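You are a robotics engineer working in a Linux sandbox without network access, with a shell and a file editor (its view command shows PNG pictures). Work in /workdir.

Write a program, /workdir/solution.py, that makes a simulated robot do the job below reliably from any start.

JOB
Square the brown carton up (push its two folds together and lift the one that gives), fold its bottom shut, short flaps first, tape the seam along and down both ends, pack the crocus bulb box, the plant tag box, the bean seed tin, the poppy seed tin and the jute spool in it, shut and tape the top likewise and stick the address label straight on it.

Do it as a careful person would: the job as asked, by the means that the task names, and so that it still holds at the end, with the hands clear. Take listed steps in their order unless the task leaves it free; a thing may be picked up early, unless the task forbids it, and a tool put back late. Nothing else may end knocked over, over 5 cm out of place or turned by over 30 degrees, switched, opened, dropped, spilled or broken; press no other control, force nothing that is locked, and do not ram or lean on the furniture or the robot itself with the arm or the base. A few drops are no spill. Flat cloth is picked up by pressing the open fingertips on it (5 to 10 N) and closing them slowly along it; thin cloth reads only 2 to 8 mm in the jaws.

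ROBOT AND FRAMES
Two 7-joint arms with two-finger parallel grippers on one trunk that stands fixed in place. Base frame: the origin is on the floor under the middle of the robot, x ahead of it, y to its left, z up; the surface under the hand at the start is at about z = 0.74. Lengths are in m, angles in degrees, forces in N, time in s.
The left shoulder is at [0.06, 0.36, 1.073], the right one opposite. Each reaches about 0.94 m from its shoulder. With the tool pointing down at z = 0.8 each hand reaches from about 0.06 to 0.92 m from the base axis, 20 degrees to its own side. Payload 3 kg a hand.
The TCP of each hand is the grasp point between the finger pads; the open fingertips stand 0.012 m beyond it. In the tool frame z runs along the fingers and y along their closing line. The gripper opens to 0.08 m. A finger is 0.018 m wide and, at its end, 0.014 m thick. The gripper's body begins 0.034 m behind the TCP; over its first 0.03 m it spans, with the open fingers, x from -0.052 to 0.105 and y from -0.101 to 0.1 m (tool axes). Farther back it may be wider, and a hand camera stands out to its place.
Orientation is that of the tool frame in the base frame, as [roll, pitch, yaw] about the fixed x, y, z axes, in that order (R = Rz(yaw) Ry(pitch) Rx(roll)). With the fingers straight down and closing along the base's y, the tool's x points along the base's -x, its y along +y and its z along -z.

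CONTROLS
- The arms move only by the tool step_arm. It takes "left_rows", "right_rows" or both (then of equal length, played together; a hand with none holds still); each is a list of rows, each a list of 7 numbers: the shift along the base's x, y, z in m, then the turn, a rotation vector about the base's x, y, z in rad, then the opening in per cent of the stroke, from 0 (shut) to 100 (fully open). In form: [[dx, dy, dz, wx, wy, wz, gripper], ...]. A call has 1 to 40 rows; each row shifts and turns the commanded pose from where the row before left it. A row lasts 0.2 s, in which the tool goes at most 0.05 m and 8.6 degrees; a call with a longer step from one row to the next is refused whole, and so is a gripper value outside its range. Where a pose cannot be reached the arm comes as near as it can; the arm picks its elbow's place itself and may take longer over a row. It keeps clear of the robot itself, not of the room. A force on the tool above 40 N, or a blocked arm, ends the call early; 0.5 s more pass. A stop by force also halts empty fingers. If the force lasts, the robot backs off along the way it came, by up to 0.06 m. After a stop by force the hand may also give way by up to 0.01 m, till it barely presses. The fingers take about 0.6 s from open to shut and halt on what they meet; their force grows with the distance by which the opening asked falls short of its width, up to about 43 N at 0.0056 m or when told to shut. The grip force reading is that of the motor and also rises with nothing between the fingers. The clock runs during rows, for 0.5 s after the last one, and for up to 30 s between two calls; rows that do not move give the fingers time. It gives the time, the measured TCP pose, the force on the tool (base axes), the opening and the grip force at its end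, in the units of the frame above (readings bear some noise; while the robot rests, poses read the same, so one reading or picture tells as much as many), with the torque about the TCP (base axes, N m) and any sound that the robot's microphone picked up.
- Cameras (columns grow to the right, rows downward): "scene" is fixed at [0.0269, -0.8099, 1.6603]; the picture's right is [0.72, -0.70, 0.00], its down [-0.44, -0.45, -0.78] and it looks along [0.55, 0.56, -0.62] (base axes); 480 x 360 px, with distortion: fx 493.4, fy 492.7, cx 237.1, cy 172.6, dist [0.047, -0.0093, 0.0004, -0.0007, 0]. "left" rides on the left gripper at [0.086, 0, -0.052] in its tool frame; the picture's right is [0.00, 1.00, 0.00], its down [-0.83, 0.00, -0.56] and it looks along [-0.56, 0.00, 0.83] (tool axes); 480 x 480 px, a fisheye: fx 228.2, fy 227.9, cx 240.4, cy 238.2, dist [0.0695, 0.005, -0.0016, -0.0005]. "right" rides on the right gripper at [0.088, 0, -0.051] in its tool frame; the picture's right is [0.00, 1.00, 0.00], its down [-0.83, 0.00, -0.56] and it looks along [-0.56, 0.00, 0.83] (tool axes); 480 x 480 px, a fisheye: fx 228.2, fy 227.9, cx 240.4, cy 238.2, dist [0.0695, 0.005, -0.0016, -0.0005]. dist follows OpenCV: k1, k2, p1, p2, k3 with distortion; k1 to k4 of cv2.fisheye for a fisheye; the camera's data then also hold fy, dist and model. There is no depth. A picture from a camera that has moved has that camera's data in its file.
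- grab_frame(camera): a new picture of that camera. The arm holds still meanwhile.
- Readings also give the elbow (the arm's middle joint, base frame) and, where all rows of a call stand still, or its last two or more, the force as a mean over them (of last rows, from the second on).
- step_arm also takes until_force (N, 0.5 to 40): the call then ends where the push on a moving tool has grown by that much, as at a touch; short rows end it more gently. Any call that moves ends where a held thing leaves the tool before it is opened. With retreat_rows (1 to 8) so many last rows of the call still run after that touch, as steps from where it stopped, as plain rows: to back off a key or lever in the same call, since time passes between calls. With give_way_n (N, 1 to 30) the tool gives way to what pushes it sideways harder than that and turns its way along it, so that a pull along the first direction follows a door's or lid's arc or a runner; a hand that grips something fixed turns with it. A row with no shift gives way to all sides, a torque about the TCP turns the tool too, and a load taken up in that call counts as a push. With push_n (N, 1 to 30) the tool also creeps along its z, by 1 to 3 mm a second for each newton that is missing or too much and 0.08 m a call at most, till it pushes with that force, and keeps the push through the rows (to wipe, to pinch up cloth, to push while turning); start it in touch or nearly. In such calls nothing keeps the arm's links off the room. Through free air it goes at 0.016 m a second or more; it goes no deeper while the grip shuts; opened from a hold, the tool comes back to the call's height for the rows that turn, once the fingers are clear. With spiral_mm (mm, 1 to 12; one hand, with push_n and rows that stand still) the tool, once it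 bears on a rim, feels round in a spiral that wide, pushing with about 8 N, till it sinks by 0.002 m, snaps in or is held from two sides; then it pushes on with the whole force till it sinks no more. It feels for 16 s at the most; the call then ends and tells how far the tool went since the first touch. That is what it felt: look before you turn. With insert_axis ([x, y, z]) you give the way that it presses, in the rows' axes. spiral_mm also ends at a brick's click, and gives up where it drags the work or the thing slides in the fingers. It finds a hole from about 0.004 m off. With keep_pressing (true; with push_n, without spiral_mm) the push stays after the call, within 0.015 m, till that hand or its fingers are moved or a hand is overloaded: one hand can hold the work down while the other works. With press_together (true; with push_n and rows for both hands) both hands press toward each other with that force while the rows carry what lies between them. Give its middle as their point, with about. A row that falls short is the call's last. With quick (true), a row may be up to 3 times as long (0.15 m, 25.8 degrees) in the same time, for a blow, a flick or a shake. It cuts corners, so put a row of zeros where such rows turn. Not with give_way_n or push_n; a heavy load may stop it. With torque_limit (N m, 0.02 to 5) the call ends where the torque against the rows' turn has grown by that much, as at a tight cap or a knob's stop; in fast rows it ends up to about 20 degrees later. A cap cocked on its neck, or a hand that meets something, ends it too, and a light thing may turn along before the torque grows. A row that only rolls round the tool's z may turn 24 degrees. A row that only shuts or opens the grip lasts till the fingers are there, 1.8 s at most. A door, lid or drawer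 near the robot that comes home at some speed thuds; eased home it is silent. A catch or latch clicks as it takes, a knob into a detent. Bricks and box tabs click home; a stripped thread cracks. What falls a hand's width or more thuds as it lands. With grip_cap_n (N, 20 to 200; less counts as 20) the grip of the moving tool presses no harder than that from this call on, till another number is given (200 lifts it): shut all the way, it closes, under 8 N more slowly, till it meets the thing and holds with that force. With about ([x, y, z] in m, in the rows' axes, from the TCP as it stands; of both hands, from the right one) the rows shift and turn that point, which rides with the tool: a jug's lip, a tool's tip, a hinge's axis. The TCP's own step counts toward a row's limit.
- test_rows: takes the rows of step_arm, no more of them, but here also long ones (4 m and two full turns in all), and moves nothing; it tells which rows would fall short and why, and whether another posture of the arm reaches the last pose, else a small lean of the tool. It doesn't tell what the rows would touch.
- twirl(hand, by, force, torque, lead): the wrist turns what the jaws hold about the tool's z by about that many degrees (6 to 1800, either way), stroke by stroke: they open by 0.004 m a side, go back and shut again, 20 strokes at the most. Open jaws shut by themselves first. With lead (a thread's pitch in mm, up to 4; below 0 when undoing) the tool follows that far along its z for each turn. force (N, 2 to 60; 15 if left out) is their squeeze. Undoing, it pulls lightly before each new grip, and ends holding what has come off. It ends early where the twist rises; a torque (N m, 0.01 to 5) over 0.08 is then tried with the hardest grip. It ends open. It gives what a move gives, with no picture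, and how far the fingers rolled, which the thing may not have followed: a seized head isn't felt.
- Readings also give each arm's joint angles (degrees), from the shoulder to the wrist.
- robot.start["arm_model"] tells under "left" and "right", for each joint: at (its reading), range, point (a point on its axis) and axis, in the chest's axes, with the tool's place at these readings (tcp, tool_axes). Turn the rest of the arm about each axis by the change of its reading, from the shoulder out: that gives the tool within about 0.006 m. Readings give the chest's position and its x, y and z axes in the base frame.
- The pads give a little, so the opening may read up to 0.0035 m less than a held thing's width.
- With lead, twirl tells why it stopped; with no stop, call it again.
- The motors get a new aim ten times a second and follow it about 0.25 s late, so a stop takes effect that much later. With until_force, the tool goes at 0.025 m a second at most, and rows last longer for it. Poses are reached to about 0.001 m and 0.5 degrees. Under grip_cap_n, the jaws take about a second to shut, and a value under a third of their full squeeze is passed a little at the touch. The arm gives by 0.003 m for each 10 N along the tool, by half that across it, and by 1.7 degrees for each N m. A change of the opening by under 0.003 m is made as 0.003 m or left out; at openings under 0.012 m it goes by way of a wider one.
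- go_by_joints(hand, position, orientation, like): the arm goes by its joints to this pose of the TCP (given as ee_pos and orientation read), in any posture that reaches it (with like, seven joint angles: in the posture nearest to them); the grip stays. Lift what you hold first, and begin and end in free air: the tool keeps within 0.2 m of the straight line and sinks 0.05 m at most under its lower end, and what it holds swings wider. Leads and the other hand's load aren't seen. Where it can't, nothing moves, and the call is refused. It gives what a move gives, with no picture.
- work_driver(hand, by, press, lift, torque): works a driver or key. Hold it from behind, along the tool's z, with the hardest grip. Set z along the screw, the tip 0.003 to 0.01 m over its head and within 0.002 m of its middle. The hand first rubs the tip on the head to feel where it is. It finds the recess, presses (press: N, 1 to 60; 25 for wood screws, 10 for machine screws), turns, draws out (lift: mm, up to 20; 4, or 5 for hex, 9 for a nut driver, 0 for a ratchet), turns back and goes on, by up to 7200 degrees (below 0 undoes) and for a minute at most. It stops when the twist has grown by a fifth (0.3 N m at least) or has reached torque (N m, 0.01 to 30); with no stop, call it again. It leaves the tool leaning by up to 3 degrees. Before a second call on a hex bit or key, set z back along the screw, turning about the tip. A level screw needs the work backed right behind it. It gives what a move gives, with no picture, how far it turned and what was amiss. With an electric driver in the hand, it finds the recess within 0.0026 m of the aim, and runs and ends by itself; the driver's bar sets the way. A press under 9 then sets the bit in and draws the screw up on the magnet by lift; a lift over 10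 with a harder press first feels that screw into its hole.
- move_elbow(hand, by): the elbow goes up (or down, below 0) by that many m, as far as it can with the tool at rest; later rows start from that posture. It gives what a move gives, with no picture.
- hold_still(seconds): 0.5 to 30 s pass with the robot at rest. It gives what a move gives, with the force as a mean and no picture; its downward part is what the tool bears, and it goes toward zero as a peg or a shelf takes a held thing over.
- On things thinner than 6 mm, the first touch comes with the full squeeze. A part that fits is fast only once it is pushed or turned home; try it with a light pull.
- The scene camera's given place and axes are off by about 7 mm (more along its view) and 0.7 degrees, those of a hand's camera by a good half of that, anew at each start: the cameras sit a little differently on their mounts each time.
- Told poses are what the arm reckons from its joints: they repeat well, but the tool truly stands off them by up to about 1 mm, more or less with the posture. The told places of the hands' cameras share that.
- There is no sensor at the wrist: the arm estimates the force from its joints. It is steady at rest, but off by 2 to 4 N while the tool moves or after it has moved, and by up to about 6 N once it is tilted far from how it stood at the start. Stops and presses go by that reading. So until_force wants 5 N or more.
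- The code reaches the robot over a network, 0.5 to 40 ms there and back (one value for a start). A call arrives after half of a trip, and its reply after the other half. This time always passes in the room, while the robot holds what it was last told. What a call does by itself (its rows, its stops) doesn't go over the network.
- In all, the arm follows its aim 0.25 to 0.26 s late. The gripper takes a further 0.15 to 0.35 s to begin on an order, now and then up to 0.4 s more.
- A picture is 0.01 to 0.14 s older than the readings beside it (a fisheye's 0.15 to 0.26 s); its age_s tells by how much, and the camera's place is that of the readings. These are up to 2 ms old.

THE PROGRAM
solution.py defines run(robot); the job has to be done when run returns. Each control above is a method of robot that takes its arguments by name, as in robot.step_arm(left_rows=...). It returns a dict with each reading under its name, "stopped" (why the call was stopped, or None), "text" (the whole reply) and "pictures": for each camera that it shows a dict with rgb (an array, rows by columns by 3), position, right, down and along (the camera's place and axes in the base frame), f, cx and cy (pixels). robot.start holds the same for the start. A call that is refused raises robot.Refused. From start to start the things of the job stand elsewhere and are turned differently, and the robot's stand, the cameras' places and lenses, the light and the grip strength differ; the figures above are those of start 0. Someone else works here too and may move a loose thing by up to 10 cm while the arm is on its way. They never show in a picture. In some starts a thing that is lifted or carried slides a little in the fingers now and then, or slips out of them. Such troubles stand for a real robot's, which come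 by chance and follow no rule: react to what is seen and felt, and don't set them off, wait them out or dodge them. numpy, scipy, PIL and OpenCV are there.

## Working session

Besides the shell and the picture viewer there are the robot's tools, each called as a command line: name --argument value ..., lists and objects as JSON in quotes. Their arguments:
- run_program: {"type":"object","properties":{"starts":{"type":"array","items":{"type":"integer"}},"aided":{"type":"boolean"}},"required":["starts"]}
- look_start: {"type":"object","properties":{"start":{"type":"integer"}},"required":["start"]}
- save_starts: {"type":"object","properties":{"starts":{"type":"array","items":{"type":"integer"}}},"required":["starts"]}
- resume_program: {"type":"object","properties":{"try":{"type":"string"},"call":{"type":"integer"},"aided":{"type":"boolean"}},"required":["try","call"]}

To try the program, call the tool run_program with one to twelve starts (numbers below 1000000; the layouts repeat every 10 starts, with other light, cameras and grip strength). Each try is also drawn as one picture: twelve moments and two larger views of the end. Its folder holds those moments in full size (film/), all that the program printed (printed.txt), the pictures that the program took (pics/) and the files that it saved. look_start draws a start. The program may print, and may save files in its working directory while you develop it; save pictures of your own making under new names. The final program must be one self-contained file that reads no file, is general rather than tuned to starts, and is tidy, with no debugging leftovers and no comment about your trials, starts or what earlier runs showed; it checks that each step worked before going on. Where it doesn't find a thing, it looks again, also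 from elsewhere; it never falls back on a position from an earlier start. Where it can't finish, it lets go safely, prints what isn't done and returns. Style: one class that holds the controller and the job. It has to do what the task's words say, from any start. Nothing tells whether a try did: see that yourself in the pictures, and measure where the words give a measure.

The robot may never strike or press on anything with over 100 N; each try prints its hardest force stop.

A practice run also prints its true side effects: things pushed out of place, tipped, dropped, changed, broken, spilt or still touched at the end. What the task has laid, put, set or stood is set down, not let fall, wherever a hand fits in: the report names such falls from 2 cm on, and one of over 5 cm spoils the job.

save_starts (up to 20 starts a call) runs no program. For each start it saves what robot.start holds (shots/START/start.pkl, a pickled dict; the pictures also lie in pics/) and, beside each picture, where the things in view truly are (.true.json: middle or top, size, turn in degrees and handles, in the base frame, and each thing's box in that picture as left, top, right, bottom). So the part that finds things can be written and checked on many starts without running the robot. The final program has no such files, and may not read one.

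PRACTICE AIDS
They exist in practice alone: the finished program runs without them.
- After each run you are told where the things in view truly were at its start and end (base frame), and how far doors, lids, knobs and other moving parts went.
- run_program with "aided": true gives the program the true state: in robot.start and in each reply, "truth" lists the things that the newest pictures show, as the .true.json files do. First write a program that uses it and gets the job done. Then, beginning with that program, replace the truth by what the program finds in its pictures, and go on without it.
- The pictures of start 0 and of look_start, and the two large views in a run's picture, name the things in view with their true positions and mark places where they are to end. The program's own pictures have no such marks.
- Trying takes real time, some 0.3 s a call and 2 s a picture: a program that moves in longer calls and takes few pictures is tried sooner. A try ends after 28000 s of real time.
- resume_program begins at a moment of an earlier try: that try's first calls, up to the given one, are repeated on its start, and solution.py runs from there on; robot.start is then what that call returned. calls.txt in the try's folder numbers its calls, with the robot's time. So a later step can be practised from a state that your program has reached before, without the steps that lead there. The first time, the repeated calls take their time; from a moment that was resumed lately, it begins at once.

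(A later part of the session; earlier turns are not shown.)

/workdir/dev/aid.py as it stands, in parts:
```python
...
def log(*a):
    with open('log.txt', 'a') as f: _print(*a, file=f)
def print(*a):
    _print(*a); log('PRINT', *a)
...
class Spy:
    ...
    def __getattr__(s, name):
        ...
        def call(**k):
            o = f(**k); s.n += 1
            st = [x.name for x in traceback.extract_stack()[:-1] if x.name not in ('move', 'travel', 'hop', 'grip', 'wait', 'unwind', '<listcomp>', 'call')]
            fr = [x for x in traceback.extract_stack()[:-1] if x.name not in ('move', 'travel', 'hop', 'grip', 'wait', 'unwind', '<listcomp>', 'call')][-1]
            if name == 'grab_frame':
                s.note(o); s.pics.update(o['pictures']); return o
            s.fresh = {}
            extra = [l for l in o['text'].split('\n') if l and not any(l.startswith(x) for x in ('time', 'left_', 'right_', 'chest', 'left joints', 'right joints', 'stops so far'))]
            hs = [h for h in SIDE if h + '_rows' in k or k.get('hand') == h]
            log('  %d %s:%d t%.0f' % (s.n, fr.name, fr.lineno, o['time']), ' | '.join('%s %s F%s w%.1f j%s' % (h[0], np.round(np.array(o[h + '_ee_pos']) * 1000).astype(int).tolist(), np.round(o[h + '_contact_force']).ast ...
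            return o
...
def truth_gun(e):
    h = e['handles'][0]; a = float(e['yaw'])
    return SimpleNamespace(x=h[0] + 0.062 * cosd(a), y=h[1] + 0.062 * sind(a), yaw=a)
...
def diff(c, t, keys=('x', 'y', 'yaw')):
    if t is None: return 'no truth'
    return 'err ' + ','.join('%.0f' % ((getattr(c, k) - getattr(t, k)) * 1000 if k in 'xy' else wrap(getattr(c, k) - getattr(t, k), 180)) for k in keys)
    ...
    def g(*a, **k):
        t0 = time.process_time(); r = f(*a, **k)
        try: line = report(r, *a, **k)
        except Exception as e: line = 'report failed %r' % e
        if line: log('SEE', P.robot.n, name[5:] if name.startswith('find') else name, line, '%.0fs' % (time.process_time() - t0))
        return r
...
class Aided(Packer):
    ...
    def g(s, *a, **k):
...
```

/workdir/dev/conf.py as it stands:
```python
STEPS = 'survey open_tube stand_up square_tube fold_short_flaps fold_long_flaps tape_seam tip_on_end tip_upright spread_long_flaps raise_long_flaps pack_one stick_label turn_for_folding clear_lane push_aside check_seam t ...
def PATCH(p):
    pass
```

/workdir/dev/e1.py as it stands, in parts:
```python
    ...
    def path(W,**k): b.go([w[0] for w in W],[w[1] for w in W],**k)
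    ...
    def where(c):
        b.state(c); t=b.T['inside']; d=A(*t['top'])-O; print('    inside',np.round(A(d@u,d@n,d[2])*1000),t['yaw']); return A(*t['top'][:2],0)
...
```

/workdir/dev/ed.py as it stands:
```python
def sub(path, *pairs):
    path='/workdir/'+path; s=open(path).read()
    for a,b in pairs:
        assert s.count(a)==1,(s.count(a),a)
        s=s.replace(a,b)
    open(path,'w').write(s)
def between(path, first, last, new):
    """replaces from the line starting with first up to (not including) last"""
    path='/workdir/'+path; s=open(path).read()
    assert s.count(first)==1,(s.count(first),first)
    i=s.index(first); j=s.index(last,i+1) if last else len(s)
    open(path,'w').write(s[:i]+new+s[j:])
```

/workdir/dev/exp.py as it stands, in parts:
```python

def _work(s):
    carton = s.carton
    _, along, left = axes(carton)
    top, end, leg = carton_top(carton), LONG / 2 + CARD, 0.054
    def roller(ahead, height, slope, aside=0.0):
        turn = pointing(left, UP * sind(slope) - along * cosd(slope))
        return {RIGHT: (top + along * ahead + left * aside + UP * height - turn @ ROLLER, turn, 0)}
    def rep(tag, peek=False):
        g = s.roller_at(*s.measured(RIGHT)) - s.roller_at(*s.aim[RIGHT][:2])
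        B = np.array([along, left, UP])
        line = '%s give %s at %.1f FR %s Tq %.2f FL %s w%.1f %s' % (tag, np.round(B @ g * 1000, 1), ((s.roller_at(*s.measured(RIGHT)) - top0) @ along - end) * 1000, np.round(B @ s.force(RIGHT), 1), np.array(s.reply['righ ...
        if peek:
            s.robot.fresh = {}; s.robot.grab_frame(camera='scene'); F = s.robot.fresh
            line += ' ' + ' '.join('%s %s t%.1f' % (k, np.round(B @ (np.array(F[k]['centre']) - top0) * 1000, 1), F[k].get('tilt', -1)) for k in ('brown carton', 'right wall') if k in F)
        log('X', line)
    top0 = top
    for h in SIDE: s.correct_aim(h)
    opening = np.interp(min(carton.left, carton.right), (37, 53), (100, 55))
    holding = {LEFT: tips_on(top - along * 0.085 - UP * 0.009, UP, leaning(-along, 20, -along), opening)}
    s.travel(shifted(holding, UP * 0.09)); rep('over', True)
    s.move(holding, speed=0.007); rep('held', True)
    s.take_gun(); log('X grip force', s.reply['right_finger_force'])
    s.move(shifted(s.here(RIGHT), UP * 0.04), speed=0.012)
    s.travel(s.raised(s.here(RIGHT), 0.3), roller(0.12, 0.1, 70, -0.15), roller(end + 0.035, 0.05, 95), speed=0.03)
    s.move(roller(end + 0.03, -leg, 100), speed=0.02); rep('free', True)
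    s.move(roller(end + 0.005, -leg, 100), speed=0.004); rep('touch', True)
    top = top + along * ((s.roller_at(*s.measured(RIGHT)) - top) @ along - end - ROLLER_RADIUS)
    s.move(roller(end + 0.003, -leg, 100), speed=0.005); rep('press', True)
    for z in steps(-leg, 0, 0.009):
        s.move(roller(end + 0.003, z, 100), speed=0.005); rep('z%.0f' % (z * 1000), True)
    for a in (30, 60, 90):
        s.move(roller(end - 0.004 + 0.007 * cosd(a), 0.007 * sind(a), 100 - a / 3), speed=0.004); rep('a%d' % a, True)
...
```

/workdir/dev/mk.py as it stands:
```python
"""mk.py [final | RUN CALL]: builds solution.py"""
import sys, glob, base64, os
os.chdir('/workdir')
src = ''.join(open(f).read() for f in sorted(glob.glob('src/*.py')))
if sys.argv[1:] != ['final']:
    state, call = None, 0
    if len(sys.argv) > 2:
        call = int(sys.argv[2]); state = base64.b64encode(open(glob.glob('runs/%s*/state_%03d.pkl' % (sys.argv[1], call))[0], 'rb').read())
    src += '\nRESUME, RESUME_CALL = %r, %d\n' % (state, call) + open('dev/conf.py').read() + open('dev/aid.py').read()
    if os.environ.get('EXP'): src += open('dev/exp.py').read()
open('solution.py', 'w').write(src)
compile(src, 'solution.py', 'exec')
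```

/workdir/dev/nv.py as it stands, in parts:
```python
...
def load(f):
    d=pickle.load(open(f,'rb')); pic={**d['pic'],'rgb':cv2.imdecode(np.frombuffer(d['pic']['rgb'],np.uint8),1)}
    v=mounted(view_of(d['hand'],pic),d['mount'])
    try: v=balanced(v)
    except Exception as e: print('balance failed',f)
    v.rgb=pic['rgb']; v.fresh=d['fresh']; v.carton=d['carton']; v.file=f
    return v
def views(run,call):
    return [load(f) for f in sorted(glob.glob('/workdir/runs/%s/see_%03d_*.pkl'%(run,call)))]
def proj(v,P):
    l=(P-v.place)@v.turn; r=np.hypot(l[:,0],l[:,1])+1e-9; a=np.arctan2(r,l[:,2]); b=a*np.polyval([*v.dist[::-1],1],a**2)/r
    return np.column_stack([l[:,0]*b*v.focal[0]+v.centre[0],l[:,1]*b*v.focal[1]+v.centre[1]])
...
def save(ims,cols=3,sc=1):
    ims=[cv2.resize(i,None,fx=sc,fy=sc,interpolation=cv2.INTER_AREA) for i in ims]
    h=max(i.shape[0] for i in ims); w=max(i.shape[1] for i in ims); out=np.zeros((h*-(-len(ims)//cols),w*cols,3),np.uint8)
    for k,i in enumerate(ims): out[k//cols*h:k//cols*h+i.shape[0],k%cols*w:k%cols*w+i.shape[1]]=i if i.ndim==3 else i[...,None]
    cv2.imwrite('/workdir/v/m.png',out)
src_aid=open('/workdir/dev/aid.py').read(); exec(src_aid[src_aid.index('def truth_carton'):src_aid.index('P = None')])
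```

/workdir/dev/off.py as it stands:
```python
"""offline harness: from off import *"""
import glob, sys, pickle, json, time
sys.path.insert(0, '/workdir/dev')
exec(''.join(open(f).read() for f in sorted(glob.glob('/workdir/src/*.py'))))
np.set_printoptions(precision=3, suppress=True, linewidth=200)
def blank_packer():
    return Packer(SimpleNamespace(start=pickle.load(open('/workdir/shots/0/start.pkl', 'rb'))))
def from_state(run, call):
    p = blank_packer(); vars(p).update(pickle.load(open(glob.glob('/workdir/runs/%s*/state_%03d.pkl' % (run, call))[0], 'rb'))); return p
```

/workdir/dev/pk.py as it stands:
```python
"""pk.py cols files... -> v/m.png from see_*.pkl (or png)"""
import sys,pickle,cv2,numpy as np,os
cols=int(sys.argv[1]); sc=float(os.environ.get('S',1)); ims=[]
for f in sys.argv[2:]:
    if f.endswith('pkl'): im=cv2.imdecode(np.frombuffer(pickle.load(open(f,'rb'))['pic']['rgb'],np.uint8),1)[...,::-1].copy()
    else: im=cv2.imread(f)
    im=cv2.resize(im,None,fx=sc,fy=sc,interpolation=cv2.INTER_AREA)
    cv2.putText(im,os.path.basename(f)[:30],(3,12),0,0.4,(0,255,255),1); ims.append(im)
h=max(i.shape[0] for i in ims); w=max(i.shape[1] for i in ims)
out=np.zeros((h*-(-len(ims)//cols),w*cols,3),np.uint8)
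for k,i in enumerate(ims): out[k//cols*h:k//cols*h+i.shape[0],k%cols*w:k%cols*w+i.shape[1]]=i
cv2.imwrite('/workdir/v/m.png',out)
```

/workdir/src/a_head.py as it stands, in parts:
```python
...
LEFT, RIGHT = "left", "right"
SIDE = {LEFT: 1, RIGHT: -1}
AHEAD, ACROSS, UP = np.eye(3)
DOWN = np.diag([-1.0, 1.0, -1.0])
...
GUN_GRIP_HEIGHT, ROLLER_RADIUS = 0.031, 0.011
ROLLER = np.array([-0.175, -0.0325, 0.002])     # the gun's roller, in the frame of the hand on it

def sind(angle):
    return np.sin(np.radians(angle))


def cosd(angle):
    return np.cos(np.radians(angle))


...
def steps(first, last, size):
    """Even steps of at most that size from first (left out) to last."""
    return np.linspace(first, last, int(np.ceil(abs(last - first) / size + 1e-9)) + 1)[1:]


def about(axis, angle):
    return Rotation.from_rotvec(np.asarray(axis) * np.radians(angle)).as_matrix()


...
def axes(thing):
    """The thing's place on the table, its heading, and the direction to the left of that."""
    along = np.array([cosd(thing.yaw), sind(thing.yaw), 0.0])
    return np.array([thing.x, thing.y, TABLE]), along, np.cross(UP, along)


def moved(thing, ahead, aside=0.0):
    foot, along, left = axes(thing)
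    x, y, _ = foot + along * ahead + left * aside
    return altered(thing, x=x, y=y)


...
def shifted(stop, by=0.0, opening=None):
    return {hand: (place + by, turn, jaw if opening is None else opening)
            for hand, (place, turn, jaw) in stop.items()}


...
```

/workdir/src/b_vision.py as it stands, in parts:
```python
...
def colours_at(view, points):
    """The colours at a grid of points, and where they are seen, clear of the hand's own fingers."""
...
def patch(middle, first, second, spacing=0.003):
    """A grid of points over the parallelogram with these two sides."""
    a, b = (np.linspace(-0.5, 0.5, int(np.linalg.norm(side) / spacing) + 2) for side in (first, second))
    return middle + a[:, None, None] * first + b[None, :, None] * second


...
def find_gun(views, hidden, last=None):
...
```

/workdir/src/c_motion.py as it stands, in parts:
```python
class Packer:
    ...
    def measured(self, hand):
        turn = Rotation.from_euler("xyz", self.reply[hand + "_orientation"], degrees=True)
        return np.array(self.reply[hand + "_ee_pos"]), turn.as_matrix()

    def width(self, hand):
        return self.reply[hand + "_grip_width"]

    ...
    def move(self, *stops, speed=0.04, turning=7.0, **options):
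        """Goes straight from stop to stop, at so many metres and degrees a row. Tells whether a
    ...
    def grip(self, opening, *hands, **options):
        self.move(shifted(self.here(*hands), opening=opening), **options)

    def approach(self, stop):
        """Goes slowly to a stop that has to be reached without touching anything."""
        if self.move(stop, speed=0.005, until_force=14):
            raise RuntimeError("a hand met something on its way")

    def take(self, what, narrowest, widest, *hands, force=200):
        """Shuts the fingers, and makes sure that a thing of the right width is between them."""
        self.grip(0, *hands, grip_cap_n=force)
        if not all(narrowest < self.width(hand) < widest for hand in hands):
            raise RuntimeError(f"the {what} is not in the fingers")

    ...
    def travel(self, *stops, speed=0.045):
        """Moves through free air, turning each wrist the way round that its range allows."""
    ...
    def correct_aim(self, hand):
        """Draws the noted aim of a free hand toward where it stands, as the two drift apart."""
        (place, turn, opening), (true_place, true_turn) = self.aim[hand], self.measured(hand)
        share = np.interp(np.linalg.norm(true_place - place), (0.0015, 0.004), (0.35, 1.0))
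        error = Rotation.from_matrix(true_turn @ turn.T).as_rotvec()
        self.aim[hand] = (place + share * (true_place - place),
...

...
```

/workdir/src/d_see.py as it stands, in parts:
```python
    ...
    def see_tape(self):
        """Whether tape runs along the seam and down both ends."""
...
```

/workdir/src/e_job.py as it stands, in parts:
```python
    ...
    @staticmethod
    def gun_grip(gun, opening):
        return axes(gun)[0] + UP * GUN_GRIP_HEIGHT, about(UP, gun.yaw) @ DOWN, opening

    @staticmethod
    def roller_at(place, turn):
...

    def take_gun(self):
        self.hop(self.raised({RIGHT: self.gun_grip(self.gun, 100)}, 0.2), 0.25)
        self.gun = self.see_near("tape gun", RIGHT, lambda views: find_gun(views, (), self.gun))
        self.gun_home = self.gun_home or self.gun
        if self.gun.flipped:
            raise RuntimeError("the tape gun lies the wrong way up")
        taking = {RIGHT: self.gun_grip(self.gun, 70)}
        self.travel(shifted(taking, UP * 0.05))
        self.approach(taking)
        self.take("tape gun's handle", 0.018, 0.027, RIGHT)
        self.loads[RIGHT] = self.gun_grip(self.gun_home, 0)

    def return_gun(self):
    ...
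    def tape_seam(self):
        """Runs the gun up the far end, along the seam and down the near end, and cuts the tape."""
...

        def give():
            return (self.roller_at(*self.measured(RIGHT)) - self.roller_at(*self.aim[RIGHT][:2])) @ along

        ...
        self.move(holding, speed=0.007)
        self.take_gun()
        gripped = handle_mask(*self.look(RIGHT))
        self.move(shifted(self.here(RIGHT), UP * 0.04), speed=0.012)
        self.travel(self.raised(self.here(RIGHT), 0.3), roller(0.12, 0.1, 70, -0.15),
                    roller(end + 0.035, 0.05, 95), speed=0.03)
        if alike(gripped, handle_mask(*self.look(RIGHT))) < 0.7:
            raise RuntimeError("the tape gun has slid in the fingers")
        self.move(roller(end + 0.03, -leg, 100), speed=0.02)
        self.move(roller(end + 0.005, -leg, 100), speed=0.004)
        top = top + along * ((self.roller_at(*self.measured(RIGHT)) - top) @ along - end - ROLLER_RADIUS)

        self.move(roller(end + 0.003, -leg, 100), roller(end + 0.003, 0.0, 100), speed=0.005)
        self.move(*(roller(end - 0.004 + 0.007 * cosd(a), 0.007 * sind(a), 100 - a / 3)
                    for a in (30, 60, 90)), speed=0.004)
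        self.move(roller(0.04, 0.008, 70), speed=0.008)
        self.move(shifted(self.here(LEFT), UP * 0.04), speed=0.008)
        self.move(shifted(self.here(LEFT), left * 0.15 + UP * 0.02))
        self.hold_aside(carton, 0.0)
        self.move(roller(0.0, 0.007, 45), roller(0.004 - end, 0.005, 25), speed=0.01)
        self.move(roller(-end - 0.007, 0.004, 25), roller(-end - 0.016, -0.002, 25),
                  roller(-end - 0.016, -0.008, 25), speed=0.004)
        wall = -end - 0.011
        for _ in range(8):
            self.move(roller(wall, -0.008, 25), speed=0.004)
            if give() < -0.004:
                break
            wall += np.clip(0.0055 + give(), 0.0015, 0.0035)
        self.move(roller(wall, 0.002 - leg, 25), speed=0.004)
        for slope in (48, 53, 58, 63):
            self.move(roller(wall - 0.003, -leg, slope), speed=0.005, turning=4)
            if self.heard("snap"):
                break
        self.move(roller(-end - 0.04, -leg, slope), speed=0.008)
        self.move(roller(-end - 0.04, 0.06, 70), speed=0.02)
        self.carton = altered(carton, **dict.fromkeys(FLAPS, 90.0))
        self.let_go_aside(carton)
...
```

```bash
cd /workdir; python3 - <<'E'
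import sys; sys.path.insert(0,'dev')
from ed import *
sub('dev/aid.py',("'%s %s F%s w%.1f j%s' % (h[0],","'%s %s F%s w%.1f/%.0f j%s' % (h[0],"),("o[h + '_grip_width'] * 1000, [round","o[h + '_grip_width'] * 1000, o[h + '_finger_force'], [round"))
s=open('dev/exp.py').read()
i=s.index("    s.move(roller(end + 0.03, -leg, 100)")
s=s[:i]+'''    S = 122
    s.move(roller(end + 0.03, -leg, S), speed=0.02); rep('free')
    for d in (0.011, 0.008, 0.005, 0.003, 0.001):
        s.move(roller(end + d, -leg, S), speed=0.003); rep('d%.0f' % (d * 1000))
    for z in steps(-leg, 0, 0.011):
        s.move(roller(end + 0.002, z, S), speed=0.005); rep('z%.0f' % (z * 1000))
    for a in (30, 60, 90):
        s.move(roller(end - 0.004 + 0.007 * cosd(a), 0.007 * sind(a), S - a * (S - 70) / 90), speed=0.004); rep('a%d' % a)
    s.move(roller(0.04, 0.008, 70), speed=0.008); rep('top', True)
Aided.work = _work
'''
s=s.replace("w%.1f %s' % (tag","w%.1f/%.0f %s' % (tag").replace("s.width(RIGHT) * 1000, ","s.width(RIGHT) * 1000, s.reply['right_finger_force'], ").replace("rep('over', True)","pass").replace("rep('held', True)","pass")
open('dev/exp.py','w').write(s)
E
EXP=1 python3 dev/mk.py 076_start20 92
```

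```text
(no output)
```

resume_program --try "076_start20" --call 92 --aided true

```text
start 20: the program ran to its end; ended at 295 s after 26 calls; force stops 0; side effects: seed carton back bottom is still touched; seed carton front bottom is still touched; sp gun is still touched; picture: runs/080_start20/film.png
truly, at the start (base frame, m): brown carton middle [0.654, -0.068, 0.742], turned -94.0 degrees; crocus bulb box middle [0.714, 0.325, 0.76], turned -13.0 degrees; brown carton inside top [0.61, -0.065, 0.818], turned -94.0 degrees; plant tag box middle [0.835, 0.181, 0.752], turned -32.0 degrees; bean seed tin middle [0.621, 0.165, 0.756], turned -88.0 degrees; poppy seed tin middle [0.894, 0.074, 0.754], turned -84.0 degrees; jute spool middle [0.742, 0.123, 0.76], turned 45.0 degrees; address label middle [0.91, -0.312, 0.815], turned -73.0 degrees; brown carton back wall middle [0.643, -0.218, 0.751], turned to 178.0 degrees (shut 90.0, open 0.0); brown carton back bottom flap middle [0.554, -0.211, 0.751], turned to 0.0 degrees (shut 90.0, open 0.0); brown carton right wall middle [0.64, -0.253, 0.744], turned to 2.0 degrees (shut 90.0, open 0.0); brown carton right bottom flap middle [0.555, -0.246, 0.744], turned to -0.0 degrees (shut 90.0, open 0.0); brown carton back top flap middle [0.731, -0.224, 0.751], turned to 0.0 degrees (shut 90.0, open 0.0); brown carton right top flap middle [0.725, -0.259, 0.744], turned to -0.0 degrees (shut 90.0, open 0.0); brown carton front bottom flap middle [0.565, -0.062, 0.742], turned to 0.0 degrees (shut 90.0, open 0.0); brown carton left wall middle [0.657, -0.033, 0.748], turned to 2.0 degrees (shut 90.0, open 0.0)
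truly, at the end (base frame, m): brown carton middle [0.614, -0.215, 0.866], turned -16.0 degrees; crocus bulb box middle [0.714, 0.325, 0.76], turned -13.0 degrees; plant tag box middle [0.835, 0.181, 0.752], turned -32.0 degrees; bean seed tin middle [0.621, 0.165, 0.756], turned -88.0 degrees; poppy seed tin middle [0.894, 0.074, 0.754], turned -84.0 degrees; jute spool middle [0.742, 0.123, 0.76], turned 45.0 degrees; address label middle [0.91, -0.312, 0.815], turned -73.0 degrees; brown carton left bottom flap middle [0.567, -0.123, 0.912], turned to 91.7 degrees (shut 90.0, open 0.0); green tape gun middle [0.674, -0.152, 1.081], turned -16.0 degrees; brown carton left wall middle [0.53, -0.111, 0.866], turned to 87.4 degrees (shut 90.0, open 0.0); brown carton front bottom flap middle [0.624, -0.178, 0.917], turned to 90.3 degrees (shut 90.0, open 0.0); brown carton back bottom flap middle [0.652, -0.105, 0.917], turned to 90.3 degrees (shut 90.0, open 0.0); brown carton back wall middle [0.662, -0.069, 0.866], turned to 92.6 degrees (shut 90.0, open 0.0); brown carton left top flap middle [0.53, -0.111, 0.782], turned to 0.0 degrees (shut 90.0, open 0.0); brown carton right bottom flap middle [0.709, -0.16, 0.913], turned to 90.3 degrees (shut 90.0, open 0.0); brown carton front top flap middle [0.614, -0.214, 0.778], turned to 1.4 degrees (shut 90.0, open 0.0)
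truly, parts that move: brown carton back wall turns from 90 (shut) to 0 (open) degrees: 178 at the start, 92.5 to 178 on the way, 92.6 at the end; brown carton back bottom flap turns from 90 (shut) to 0 (open) degrees: 0 at the start, 0 to 90.3 on the way, 90.3 at the end; brown carton right wall turns from 90 (shut) to 0 (open) degrees: 2 at the start, 2 to 87.5 on the way, 87.4 at the end; brown carton right bottom flap turns from 90 (shut) to 0 (open) degrees: -0 at the start, -0 to 90.3 on the way, 90.3 at the end; brown carton back top flap turns from 90 (shut) to 0 (open) degrees: 0 at the start, 0 to 0.7 on the way, 0.7 at the end; brown carton right top flap turns from 90 (shut) to 0 (open) degrees: -0 at the start, -0 to -0 on the way, -0 at the end; brown carton front bottom flap turns from 90 (shut) to 0 (open) degrees: 0 at the start, 0 to 90.3 on the way, 90.3 at the end; brown carton left wall turns from 90 (shut) to 0 (open) degrees: 2 at the start, 2 to 87.5 on the way, 87.4 at the end
```

```bash
cd /workdir; R=runs/$(ls runs | tail -1); grep -E '^(X|EXC|MISHAP|.*Error)' $R/log.txt | sed 's/  */ /g; s/brown carton/C/; s/right wall/W/' | cut -c1-160; grep -E '^  [0-9]' $R/log.txt | sed -n 5,14p | cut -c1-130
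```

```text
X grip force 21.6
X free give [-0.1 -1.3 0.3] at 29.9 FR [ 1.2 -1. -1.2] Tq -0.40 FL [-0.1 -0.9 16.3] w22.1/21 []
X d11 give [ 0.2 -0. -0.6] at 11.2 FR [ 4.5 -2.5 -2.3] Tq -0.37 FL [-1.7 -0.2 17.2] w22.1/21 []
X d8 give [ 2.9 -0.7 -2.6] at 10.9 FR [ 6.3 -3.6 -2.3] Tq -0.77 FL [-2.6 -0.1 17.5] w22.1/22 []
X d5 give [ 4. -0.6 -2.6] at 9.0 FR [ 8.3 -3.3 -2.4] Tq -0.87 FL [-3. -0.4 17. ] w22.2/21 []
X d3 give [ 4.1 -0.6 -2.5] at 7.1 FR [ 7.8 -2.9 -2.6] Tq -0.95 FL [-2.9 -0.3 17.7] w22.4/21 []
X d1 give [ 4.7 -0.8 -2.6] at 5.7 FR [ 8.9 -3.2 -1.8] Tq -0.97 FL [-2.9 -0.6 17.1] w22.6/21 []
X z-43 give [ 3.1 -1. -3.1] at 5.1 FR [ 6.5 -1.3 -2.6] Tq -0.88 FL [-2.9 -0.4 17.4] w22.6/21 []
X z-32 give [ 3.1 -1. -2.2] at 5.1 FR [ 6.3 -2.2 -2.2] Tq -0.98 FL [-3. -0.7 16.9] w22.6/20 []
X z-22 give [ 3.3 -0.5 -2.3] at 5.3 FR [ 7.2 -3.1 -3.5] Tq -0.72 FL [-3. -0.6 17.3] w22.6/21 []
X z-11 give [ 3.3 -0.8 -2.8] at 5.3 FR [ 5.2 -1.5 -3.5] Tq -0.74 FL [-2.9 -0.5 17.3] w22.6/20 []
X z0 give [ 2.8 -0.7 -1.8] at 4.8 FR [ 5.1 -0.8 -3.2] Tq -0.71 FL [-2.8 -0.5 17.1] w22.6/21 []
X a30 give [ 0.8 -0.8 0. ] at 2.8 FR [ 4.1 -3.5 -2.2] Tq -0.42 FL [-2.1 -0.4 16.9] w22.4/21 ['heard: rip, rip']
X a60 give [ 0.8 -0.4 0.5] at 0.3 FR [ 6. -2.2 0.1] Tq -0.71 FL [-1.7 -0.2 16.4] w22.2/21 []
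X a90 give [ 1.1 -0.4 0.4] at -2.9 FR [ 4.6 -2.9 2.1] Tq -0.38 FL [-1.1 -0.4 16. ] w22.2/21 []
X top give [ 0.7 -1.1 0.7] at -72.8 FR [ 4.2 -2.4 5.8] Tq -0.44 FL [-1.1 -0.5 16.1] w22.1/21 ['heard: rip'] C [ -0.6 -76.7 -51.7] t90.0
  98 approach:779 t256 r [709,-554,771] F[0,-1,2] w55.7/0 j[-7,48,-11,95,13,39,-48] 
  99 take:784 t257 r [709,-554,772] F[0,-1,2] w22.1/22 j[-7,48,-11,95,13,39,-48] 
  100 _work:1845 t259 r [709,-554,811] F[0,-1,-4] w22.1/21 j[-6,43,-12,96,11,42,-47] 
  101 _work:1846 t268 r [803,-220,1148] F[2,-1,-2] w22.1/21 j[-4,31,0,88,97,77,62] 
  102 _work:1846 t269 r [824,-204,1140] F[0,-4,-2] w22.1/21 j[-1,35,-1,82,98,76,67] 
  103 _work:1848 t271 r [888,-224,996] F[1,-1,-1] w22.1/21 j[-3,62,0,57,97,77,92] 
  104 _work:1850 t274 r [870,-217,994] F[4,-4,-2] w22.1/21 j[-3,57,1,65,97,77,89] 
  105 _work:1850 t274 r [868,-217,994] F[5,-5,-2] w22.1/22 j[-4,56,1,67,97,77,87] 
  106 _work:1850 t275 r [866,-217,995] F[7,-6,-2] w22.2/21 j[-4,56,1,68,97,77,87] 
  107 _work:1850 t276 r [864,-216,995] F[7,-5,-3] w22.4/21 j[-4,55,1,68,97,77,86] 
```

```bash
cd /workdir; ls runs/080_start20/film runs/080_start20/pics | tr '\n' ' '; python3 - <<'E'
import cv2,glob,numpy as np,sys
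sys.path.insert(0,'/workdir/dev')
from nv import *
v=views('076_start20',96)[0]; g=from_state('076_start20',139).gun_home if glob.glob('/workdir/runs/076_start20/state_139*') else find_gun([v],())
foot,al,le=axes(g)
P=patch(foot+al*0.04+UP*0.05,-le*0.2,al*0.36,0.0004)
q=proj(v,P.reshape(-1,3)).reshape(*P.shape[:2],2).astype(np.float32)
a=cv2.remap(np.ascontiguousarray(v.rgb[...,::-1]),q,None,cv2.INTER_CUBIC)
cv2.drawMarker(a,(int((0.18-0.04)/0.0004),250),(0,0,255))
b=cv2.imread(sorted(glob.glob('/workdir/runs/080_start20/pics/*scene.png'))[-1])
b=cv2.resize(b[20:270,120:420],None,fx=2,fy=2,interpolation=cv2.INTER_CUBIC)
save([a,b],2)
E
```

```text
runs/080_start20/film: 00_242s.png 01_242s.png 02_256s.png 03_256s.png 04_271s.png 05_271s.png 06_285s.png 07_285s.png 08_295s.png 09_295s.png 10_295s.png 11_295s.png  runs/080_start20/pics: 117_right.json 117_right.png 121_right.json 121_right.png 146_scene.json 146_scene.png 
```

View /workdir/v/m.png

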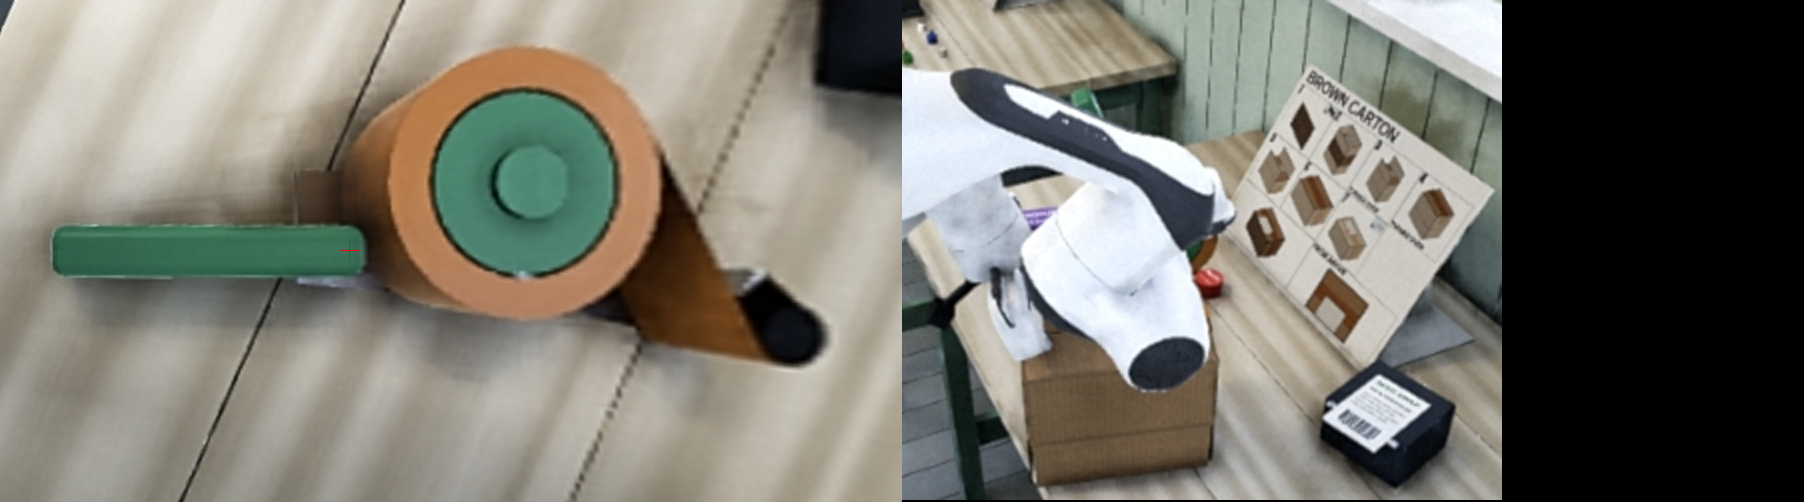

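```bash
cd /workdir; python3 - <<'E'
import sys; sys.path.insert(0,'dev')
from ed import *
sub('src/a_head.py',("ROLLER = np.array([-0.175, -0.0325, 0.002])","GUN_SEAT = 0.0064                               # from the grip on the gun on to where a finger meets the roll\nROLLER = np.array([-0.1686, -0.0325, 0.002])"))
sub('src/e_job.py',
('''    def gun_grip(gun, opening):
        return axes(gun)[0] + UP * GUN_GRIP_HEIGHT, about(UP, gun.yaw) @ DOWN, opening
''','''    def gun_grip(gun, opening, ahead=0.0):
        return axes(moved(gun, ahead))[0] + UP * GUN_GRIP_HEIGHT, about(UP, gun.yaw) @ DOWN, opening
'''),
('''    def take_gun(self):
''','''    def take_gun(self):
        """Takes the handle with one finger up against the roll, which keeps the gun from twisting."""
'''),
('''        taking = {RIGHT: self.gun_grip(self.gun, 70)}
        self.travel(shifted(taking, UP * 0.05))
        self.approach(taking)
        self.take("tape gun's handle", 0.018, 0.027, RIGHT)
        self.loads[RIGHT] = self.gun_grip(self.gun_home, 0)
''','''        taking = {RIGHT: self.gun_grip(self.gun, 70, -0.003)}
        self.travel(shifted(taking, UP * 0.05))
        self.approach(taking)
        self.grip(34, RIGHT)
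        self.move({RIGHT: self.gun_grip(self.gun, 34, GUN_SEAT + 0.004)}, speed=0.003)
        self.take("tape gun's handle", 0.018, 0.027, RIGHT)
        self.loads[RIGHT] = self.gun_grip(self.gun_home, 0, GUN_SEAT)
'''))
s=open('dev/exp.py').read()
s=s.replace('S = 122','S = 92').replace("(0.011, 0.008, 0.005, 0.003, 0.001)","(0.014, 0.011, 0.008, 0.005, 0.003, 0.001)")
s=s.replace("s.take_gun(); log('X grip force', s.reply['right_finger_force'])","s.take_gun(); s.robot.fresh = {}; s.robot.grab_frame(camera='left'); s.robot.grab_frame(camera='right'); g = truth_gun(s.robot.fresh['green tape gun']); log('X gun in hand', np.round((axes(g)[0] + UP * 0.031 - s.measured(RIGHT)[0]) @ s.measured(RIGHT)[1] * 1000, 1), 'moved', diff(g, s.gun))")
open('dev/exp.py','w').write(s)
E
EXP=1 python3 dev/mk.py 076_start20 92
```

```text
(no output)
```

resume_program --try "076_start20" --call 92 --aided true

```text
start 20: the program ran to its end; ended at 291 s after 31 calls; force stops 0; side effects: seed carton back bottom is still touched; seed carton front bottom is still touched; sp gun is still touched; picture: runs/081_start20/film.png
truly, at the start (base frame, m): brown carton middle [0.654, -0.068, 0.742], turned -94.0 degrees; crocus bulb box middle [0.714, 0.325, 0.76], turned -13.0 degrees; brown carton inside top [0.61, -0.065, 0.818], turned -94.0 degrees; plant tag box middle [0.835, 0.181, 0.752], turned -32.0 degrees; bean seed tin middle [0.621, 0.165, 0.756], turned -88.0 degrees; poppy seed tin middle [0.894, 0.074, 0.754], turned -84.0 degrees; jute spool middle [0.742, 0.123, 0.76], turned 45.0 degrees; address label middle [0.91, -0.312, 0.815], turned -73.0 degrees; brown carton back wall middle [0.643, -0.218, 0.751], turned to 178.0 degrees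 (shut 90.0, open 0.0); brown carton back bottom flap middle [0.554, -0.211, 0.751], turned to 0.0 degrees (shut 90.0, open 0.0); brown carton right wall middle [0.64, -0.253, 0.744], turned to 2.0 degrees (shut 90.0, open 0.0); brown carton right bottom flap middle [0.555, -0.246, 0.744], turned to -0.0 degrees (shut 90.0, open 0.0); brown carton back top flap middle [0.731, -0.224, 0.751], turned to 0.0 degrees (shut 90.0, open 0.0); brown carton right top flap middle [0.725, -0.259, 0.744], turned to -0.0 degrees (shut 90.0, open 0.0); brown carton front bottom flap middle [0.565, -0.062, 0.742], turned to 0.0 degrees (shut 90.0, open 0.0); brown carton left wall middle [0.657, -0.033, 0.748], turned to 2.0 degrees (shut 90.0, open 0.0)
truly, at the end (base frame, m): brown carton middle [0.614, -0.215, 0.866], turned -16.0 degrees; crocus bulb box middle [0.714, 0.325, 0.76], turned -13.0 degrees; brown carton inside top [0.635, -0.141, 0.911], turned -16.0 degrees; plant tag box middle [0.835, 0.181, 0.752], turned -32.0 degrees; bean seed tin middle [0.621, 0.165, 0.756], turned -88.0 degrees; poppy seed tin middle [0.894, 0.074, 0.754], turned -84.0 degrees; jute spool middle [0.742, 0.123, 0.76], turned 45.0 degrees; address label middle [0.91, -0.312, 0.815], turned -73.0 degrees; brown carton left bottom flap middle [0.567, -0.124, 0.912], turned to 91.7 degrees (shut 90.0, open 0.0); green tape gun middle [0.677, -0.15, 1.081], turned -3.0 degrees; brown carton left wall middle [0.53, -0.112, 0.866], turned to 87.4 degrees (shut 90.0, open 0.0); brown carton front bottom flap middle [0.624, -0.179, 0.917], turned to 90.3 degrees (shut 90.0, open 0.0); brown carton back bottom flap middle [0.652, -0.106, 0.917], turned to 90.4 degrees (shut 90.0, open 0.0);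 brown carton back wall middle [0.662, -0.069, 0.866], turned to 92.6 degrees (shut 90.0, open 0.0); brown carton left top flap middle [0.53, -0.112, 0.782], turned to 0.0 degrees (shut 90.0, open 0.0); brown carton front top flap middle [0.614, -0.214, 0.778], turned to 1.9 degrees (shut 90.0, open 0.0)
truly, parts that move: brown carton back wall turns from 90 (shut) to 0 (open) degrees: 178 at the start, 92.5 to 178 on the way, 92.6 at the end; brown carton back bottom flap turns from 90 (shut) to 0 (open) degrees: 0 at the start, 0 to 90.4 on the way, 90.4 at the end; brown carton right wall turns from 90 (shut) to 0 (open) degrees: 2 at the start, 2 to 87.5 on the way, 87.5 at the end; brown carton right bottom flap turns from 90 (shut) to 0 (open) degrees: -0 at the start, -0 to 90.1 on the way, 90.1 at the end; brown carton back top flap turns from 90 (shut) to 0 (open) degrees: 0 at the start, 0 to 0.7 on the way, 0.5 at the end; brown carton right top flap turns from 90 (shut) to 0 (open) degrees: -0 at the start, -0 to -0 on the way, -0 at the end; brown carton front bottom flap turns from 90 (shut) to 0 (open) degrees: 0 at the start, 0 to 90.3 on the way, 90.3 at the end; brown carton left wall turns from 90 (shut) to 0 (open) degrees: 2 at the start, 2 to 87.5 on the way, 87.4 at the end
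```

```bash
cd /workdir; R=runs/$(ls runs | tail -1); grep -E '^(X|EXC|MISHAP|.*Error)' $R/log.txt | sed 's/  */ /g; s/brown carton/C/; s/right wall/W/; s/FL \[[^]]*\]//' | cut -c1-160
```

```text
X gun in hand [4. 0.7 0.1] moved err 5,3,-1
X free give [ 0.2 -0.7 0.5] at 30.2 FR [ 1.4 -4.2 -2.9] Tq -0.13  w22.1/20 []
X d14 give [ 0.4 -0.1 -0.1] at 14.4 FR [ 2.9 -2.1 -2.1] Tq -0.24  w22.1/20 []
X d11 give [ 2.7 -0.9 0.2] at 13.7 FR [ 3.5 -4.2 -2.7] Tq -0.47  w22.1/21 []
X d8 give [ 4.8 -1. 0.1] at 12.8 FR [ 7.3 -2.3 -2.1] Tq -0.68  w22.1/21 []
X d5 give [ 5.4 -0.8 -0.4] at 10.4 FR [ 7.9 -2.1 -1.5] Tq -0.88  w22.2/21 []
X d3 give [ 6.3 -1.1 -0.3] at 9.3 FR [ 8.4 -1.4 -1.3] Tq -0.96  w22.2/21 []
X d1 give [ 7.1 -0.8 0.2] at 8.1 FR [ 9.2 -2.3 -1.9] Tq -1.07  w22.4/21 []
X z-43 give [ 5.9 -1.4 -0.6] at 7.9 FR [ 6.1 -2.1 -1.5] Tq -0.86  w22.4/20 []
X z-32 give [ 5.4 -1.4 0.2] at 7.4 FR [ 7. -0.9 -3.8] Tq -0.97  w22.4/21 ['heard: rip']
X z-22 give [ 5.5 -0.8 -0.7] at 7.5 FR [ 8.2 -2.7 -1.1] Tq -0.95  w22.4/21 []
X z-11 give [ 5.4 -1.6 -0.1] at 7.4 FR [ 7. -1.9 -2.2] Tq -0.88  w22.4/21 []
X z0 give [ 5.1 -1.2 -0.7] at 7.1 FR [ 4.9 0.2 -3.9] Tq -0.76  w22.4/21 ['heard: rip']
X a30 give [1.9 0.1 1.4] at 3.9 FR [ 6.2 -1.4 -0.4] Tq -0.50  w22.4/21 []
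X a60 give [3.7 0.4 0.8] at 3.2 FR [ 6.7 -2.4 -1.4] Tq -0.68  w22.2/21 []
X a90 give [4.8 0.2 1. ] at 0.8 FR [ 4.4 -0.7 3. ] Tq -0.71  w22.4/21 []
X top give [2.9 0.4 3.5] at -70.6 FR [ 4.3 -1.9 7. ] Tq -0.62  w22.6/21 [] C [ -0.6 -76.7 -51.7] t90.0
```

```bash
cd /workdir; python3 - <<'E'
import sys; sys.path.insert(0,'dev')
from ed import *
sub('src/a_head.py',("GUN_SEAT = 0.0064 ","GUN_SEAT = 0.004  "),("[-0.1686,","[-0.171,"))
sub('src/e_job.py',
("self.gun_grip(self.gun, 70, -0.003)","self.gun_grip(self.gun, 70, -0.004)"),
("GUN_SEAT + 0.004)","GUN_SEAT + 0.003)"))
between('src/e_job.py','''        self.move(roller(end + 0.03, -leg, 100), speed=0.02)''','''        self.move(roller(0.04, 0.008, 70)''','''        self.move(roller(end + 0.03, -leg, 92), speed=0.02)
        wall = press(end + 0.005, -leg, 92, 0.0065)
        self.move(roller(wall, -0.002, 92), speed=0.005)
        self.move(*(roller(end - 0.004 + 0.007 * cosd(a), 0.007 * sind(a), 92 - a / 4)
                    for a in (30, 60, 90)), speed=0.004)
''')
between('src/e_job.py','''        def give():''','''        opening = np.interp''','''        def press(ahead, height, slope, wanted):
            """Moves the roller in on an end wall till the arm gives by that much, and tells to where."""
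            out = np.sign(ahead)
            for _ in range(7):
                self.move(roller(ahead, height, slope), speed=0.004)
                give = (self.roller_at(*self.measured(RIGHT)) - self.roller_at(*self.aim[RIGHT][:2])) @ along * out
                if give > wanted:
                    break
                ahead -= out * np.clip(wanted + 0.0015 - give, 0.0015, 0.0035)
            return ahead

''')
between('src/e_job.py','''        wall = -end - 0.011''','''        self.move(roller(wall, 0.002 - leg, 25)''','''        wall = press(-end - 0.011, -0.008, 25, 0.004)
''')
open('dev/exp.py','w').write('''
def _work(s):
    for h in SIDE: s.correct_aim(h)
    s.tape_seam(); log('X tape', s.see_tape())
Aided.work = _work
''')
E
EXP=1 python3 dev/mk.py 076_start20 92; cat > dev/last.sh <<'E'
#!/bin/bash
# last.sh [first call] [last call]: compact log of the newest run
R=/workdir/runs/${RUN:-$(ls /workdir/runs | tail -1)}
awk -v a=${1:-0} -v b=${2:-9999} '/^  [0-9]/{n=$1} n>=a && n<=b' $R/log.txt | sed 's/ j\[[^]]*\]//g; s/  */ /g' | cut -c1-${W:-140}
E
chmod +x dev/last.sh
```

```text
(no output)
```

resume_program --try "076_start20" --call 92 --aided true

```text
start 20: the program ran to its end; ended at 370 s after 61 calls; force stops 0; side effects: none; picture: runs/082_start20/film.png
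truly, at the start (base frame, m): brown carton middle [0.654, -0.068, 0.742], turned -94.0 degrees; crocus bulb box middle [0.714, 0.325, 0.76], turned -13.0 degrees; brown carton inside top [0.61, -0.065, 0.818], turned -94.0 degrees; plant tag box middle [0.835, 0.181, 0.752], turned -32.0 degrees; bean seed tin middle [0.621, 0.165, 0.756], turned -88.0 degrees; poppy seed tin middle [0.894, 0.074, 0.754], turned -84.0 degrees; jute spool middle [0.742, 0.123, 0.76], turned 45.0 degrees; address label middle [0.91, -0.312, 0.815], turned -73.0 degrees; brown carton back wall middle [0.643, -0.218, 0.751], turned to 178.0 degrees (shut 90.0, open 0.0); brown carton back bottom flap middle [0.554, -0.211, 0.751], turned to 0.0 degrees (shut 90.0, open 0.0); brown carton right wall middle [0.64, -0.253, 0.744], turned to 2.0 degrees (shut 90.0, open 0.0); brown carton right bottom flap middle [0.555, -0.246, 0.744], turned to -0.0 degrees (shut 90.0, open 0.0); brown carton back top flap middle [0.731, -0.224, 0.751], turned to 0.0 degrees (shut 90.0, open 0.0); brown carton right top flap middle [0.725, -0.259, 0.744], turned to -0.0 degrees (shut 90.0, open 0.0); brown carton front bottom flap middle [0.565, -0.062, 0.742], turned to 0.0 degrees (shut 90.0, open 0.0); brown carton left wall middle [0.657, -0.033, 0.748], turned to 2.0 degrees (shut 90.0, open 0.0)
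truly, at the end (base frame, m): brown carton middle [0.616, -0.214, 0.866], turned -15.0 degrees; crocus bulb box middle [0.714, 0.325, 0.76], turned -13.0 degrees; brown carton inside top [0.636, -0.14, 0.911], turned -15.0 degrees; plant tag box middle [0.835, 0.181, 0.752], turned -32.0 degrees; bean seed tin middle [0.621, 0.165, 0.756], turned -88.0 degrees; poppy seed tin middle [0.894, 0.074, 0.754], turned -84.0 degrees; jute spool middle [0.742, 0.123, 0.76], turned 45.0 degrees; address label middle [0.91, -0.312, 0.815], turned -73.0 degrees; brown carton left bottom flap middle [0.568, -0.123, 0.912], turned to 91.7 degrees (shut 90.0, open 0.0); brown carton right bottom flap middle [0.711, -0.159, 0.913], turned to 90.1 degrees (shut 90.0, open 0.0); brown carton left wall middle [0.532, -0.111, 0.866], turned to 87.5 degrees (shut 90.0, open 0.0); brown carton right wall middle [0.747, -0.171, 0.866], turned to 87.5 degrees (shut 90.0, open 0.0); brown carton front bottom flap middle [0.626, -0.178, 0.917], turned to 90.3 degrees (shut 90.0, open 0.0); brown carton back bottom flap middle [0.653, -0.105, 0.917], turned to 90.3 degrees (shut 90.0, open 0.0); brown carton back wall middle [0.663, -0.068, 0.866], turned to 92.5 degrees (shut 90.0, open 0.0); brown carton left top flap middle [0.532, -0.111, 0.782], turned to 0.0 degrees (shut 90.0, open 0.0)
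truly, parts that move: brown carton back wall turns from 90 (shut) to 0 (open) degrees: 178 at the start, 92.5 to 178 on the way, 92.5 at the end; brown carton back bottom flap turns from 90 (shut) to 0 (open) degrees: 0 at the start, 0 to 90.3 on the way, 90.3 at the end; brown carton right wall turns from 90 (shut) to 0 (open) degrees: 2 at the start, 2 to 87.5 on the way, 87.5 at the end; brown carton right bottom flap turns from 90 (shut) to 0 (open) degrees: -0 at the start, -0 to 90.4 on the way, 90.1 at the end; brown carton back top flap turns from 90 (shut) to 0 (open) degrees: 0 at the start, 0 to 1.3 on the way, 0.9 at the end; brown carton right top flap turns from 90 (shut) to 0 (open) degrees: -0 at the start, -0 to 0.1 on the way, 0.1 at the end; brown carton front bottom flap turns from 90 (shut) to 0 (open) degrees: 0 at the start, 0 to 90.4 on the way, 90.3 at the end; brown carton left wall turns from 90 (shut) to 0 (open) degrees: 2 at the start, 2 to 87.5 on the way, 87.5 at the end
```

```bash
cd /workdir; dev/last.sh 104 | grep -vE ' l \[' | head -42; python3 dev/pk.py 2 runs/$(ls runs | tail -1)/*see_tape*
```

```text
 104 tape_seam:1254 t269 r [801,-218,1144] F[0,-3,-2] w22.1/21 
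 105 tape_seam:1254 t270 r [823,-202,1135] F[4,-2,-3] w22.1/21 
SEE 106 alike 0.795 0s
 107 tape_seam:1258 t272 r [809,-199,1033] F[0,-3,-2] w22.1/21 
 108 press:1240 t274 r [787,-192,1035] F[8,-4,-2] w22.2/20 
 109 press:1240 t274 r [785,-192,1035] F[7,-5,-2] w22.4/21 
 110 press:1240 t275 r [783,-191,1034] F[8,-4,-2] w22.6/21 
 111 press:1240 t276 r [780,-190,1034] F[7,-4,-3] w22.7/21 
 112 press:1240 t276 r [778,-189,1035] F[8,-5,-2] w23.0/21 
 113 press:1240 t277 r [777,-189,1034] F[9,-6,-2] w23.2/21 
 114 press:1240 t278 r [775,-188,1035] F[9,-4,0] w23.4/21 
 115 tape_seam:1260 t281 r [773,-188,1087] F[7,-4,-3] w23.5/21 !! ['heard: rip, rip']
 116 tape_seam:1261 t285 r [712,-168,1098] F[5,-5,4] w22.4/21 !! ['heard: rip']
 117 tape_seam:1263 t287 r [647,-148,1100] F[4,-3,5] w22.6/21 !! ['heard: rip']
 122 tape_seam:1267 t302 r [397,-72,1024] F[1,-3,3] w22.7/21 !! ['heard: rip, rip, rip, rip']
 123 tape_seam:1268 t304 r [378,-66,1011] F[5,-2,-1] w22.2/22 
 124 press:1240 t305 r [382,-66,1011] F[2,-1,0] w22.2/21 
 125 press:1240 t306 r [385,-67,1011] F[-2,-2,-1] w22.2/21 !! ['heard: rip']
 126 press:1240 t306 r [389,-68,1011] F[-3,-2,0] w22.7/21 
 127 press:1240 t307 r [392,-69,1011] F[-5,-2,-1] w23.4/21 !! ['heard: rip']
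 128 press:1240 t308 r [395,-70,1011] F[-3,-1,-1] w23.8/21 
 129 press:1240 t308 r [398,-71,1011] F[-2,0,-2] w24.2/21 
 130 press:1240 t309 r [401,-72,1011] F[-2,0,-2] w24.6/21 
 131 tape_seam:1271 t312 r [404,-74,966] F[-4,0,0] w25.1/21 
 132 tape_seam:1273 t315 r [449,-86,1013] F[-7,1,2] w25.3/21 
 133 tape_seam:1273 t317 r [461,-89,1022] F[-10,2,10] w25.9/21 
 134 tape_seam:1273 t318 r [475,-93,1030] F[-9,0,11] w26.7/21 
 135 tape_seam:1273 t319 r [489,-97,1035] F[-4,0,13] w27.2/21 
 136 tape_seam:1276 t321 r [444,-86,1029] F[2,-4,-1] w27.0/21 !! ['heard: snap']
 137 tape_seam:1277 t323 r [464,-92,1149] F[1,-4,-3] w27.0/21 
 140 tape_seam:1280 t330 r [464,-92,1149] F[2,-2,0] w27.0/21 
 141 put_down:850 t331 r [464,-92,1178] F[0,-1,-4] w25.4/21 
 142 put_down:851 t338 r [714,-555,809] F[2,-2,1] w22.2/21 
 143 put_down:852 t341 r [714,-553,774] F[-2,-2,7] w22.1/21 
 144 put_down:853 t342 r [714,-553,774] F[0,0,0] w33.9/0 
 145 put_down:855 t344 r [713,-552,979] F[1,0,1] w33.9/0 
SEE 146 gun (0.712,-0.553,25) m0.81 err 1,1,1 0s
SEE 150 carton (0.639,-0.142,-16) up sh87 f[90, 90, 90, 90] m0.75 err -1,-1,-1,-0,-0,-0,-0,-2 DOUBT 17s
SEE 153 tape_shares [0.963 1. ] 0s
SEE 153 tape_shares [1. 1.] 0s
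X tape True
END 153
```

```bash
cd /workdir
for s in 21 25 26 28; do grep -E '^(GOOD|STEP (turn_for|fold_short))' runs/076_start$s/log.txt | tail -7 | awk '{printf "%s ", $0} END {print ""}' | sed 's/GOOD//g; s/seed //g' | cut -c1-250; done; cd dev; python3 - <<'E'
from nv import *
import re
ims=[]
for s in (21,25,26,28):
    L=open('/workdir/runs/076_start%d/log.txt'%s).read(); n=int(re.findall(r'STEP turn_for_folding call (\d+)',L)[0])
    V=views('076_start%d'%s,n); c=from_state('076_start%d'%s,n).carton; foot,al,le=axes(c)
    for v in V:
        P=patch(foot+UP*0.047,-le*0.17,al*0.24,0.0007); col,seen=colours_at(v,P)
        ims.append(np.uint8(np.clip(col[...,::-1]*400,0,255)))
save(ims,4)
for k in range(10):
    f=glob.glob('/workdir/runs/076_start2%d/state_0*'%k); g=pickle.load(open(sorted(f)[1],'rb'))['gun']; print('(%.2f %.2f %.0f)'%(g.x,g.y,g.yaw),end=' ')
E
```

```text
 crocus bulb box left left 0  plant tag box left left 0  bean tin left near 0  poppy tin right far 0  jute spool left right 2 STEP turn_for_folding call 279 STEP fold_short_flaps call 289 
 plant tag box right left 0  bean tin left near 0  jute spool left right 0  poppy tin left None 0  poppy tin right far 3 STEP turn_for_folding call 284 STEP fold_short_flaps call 294 
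 crocus bulb box right right 0  plant tag box left right 0  bean tin left near 0  poppy tin left far 2  jute spool right left 0 STEP turn_for_folding call 268 STEP fold_short_flaps call 278 
 plant tag box left left 0  poppy tin left near 0  jute spool left right 0  bean tin left None 5  bean tin left far 0 STEP turn_for_folding call 278 STEP fold_short_flaps call 288 
(0.71 -0.55 24) (0.70 -0.50 5) (0.71 -0.53 21) (0.70 -0.49 -1) (0.72 -0.57 13) (0.80 -0.50 -15) (0.70 -0.63 -8) (0.73 -0.52 7) (0.81 -0.50 -7) (0.77 -0.43 10) 
```

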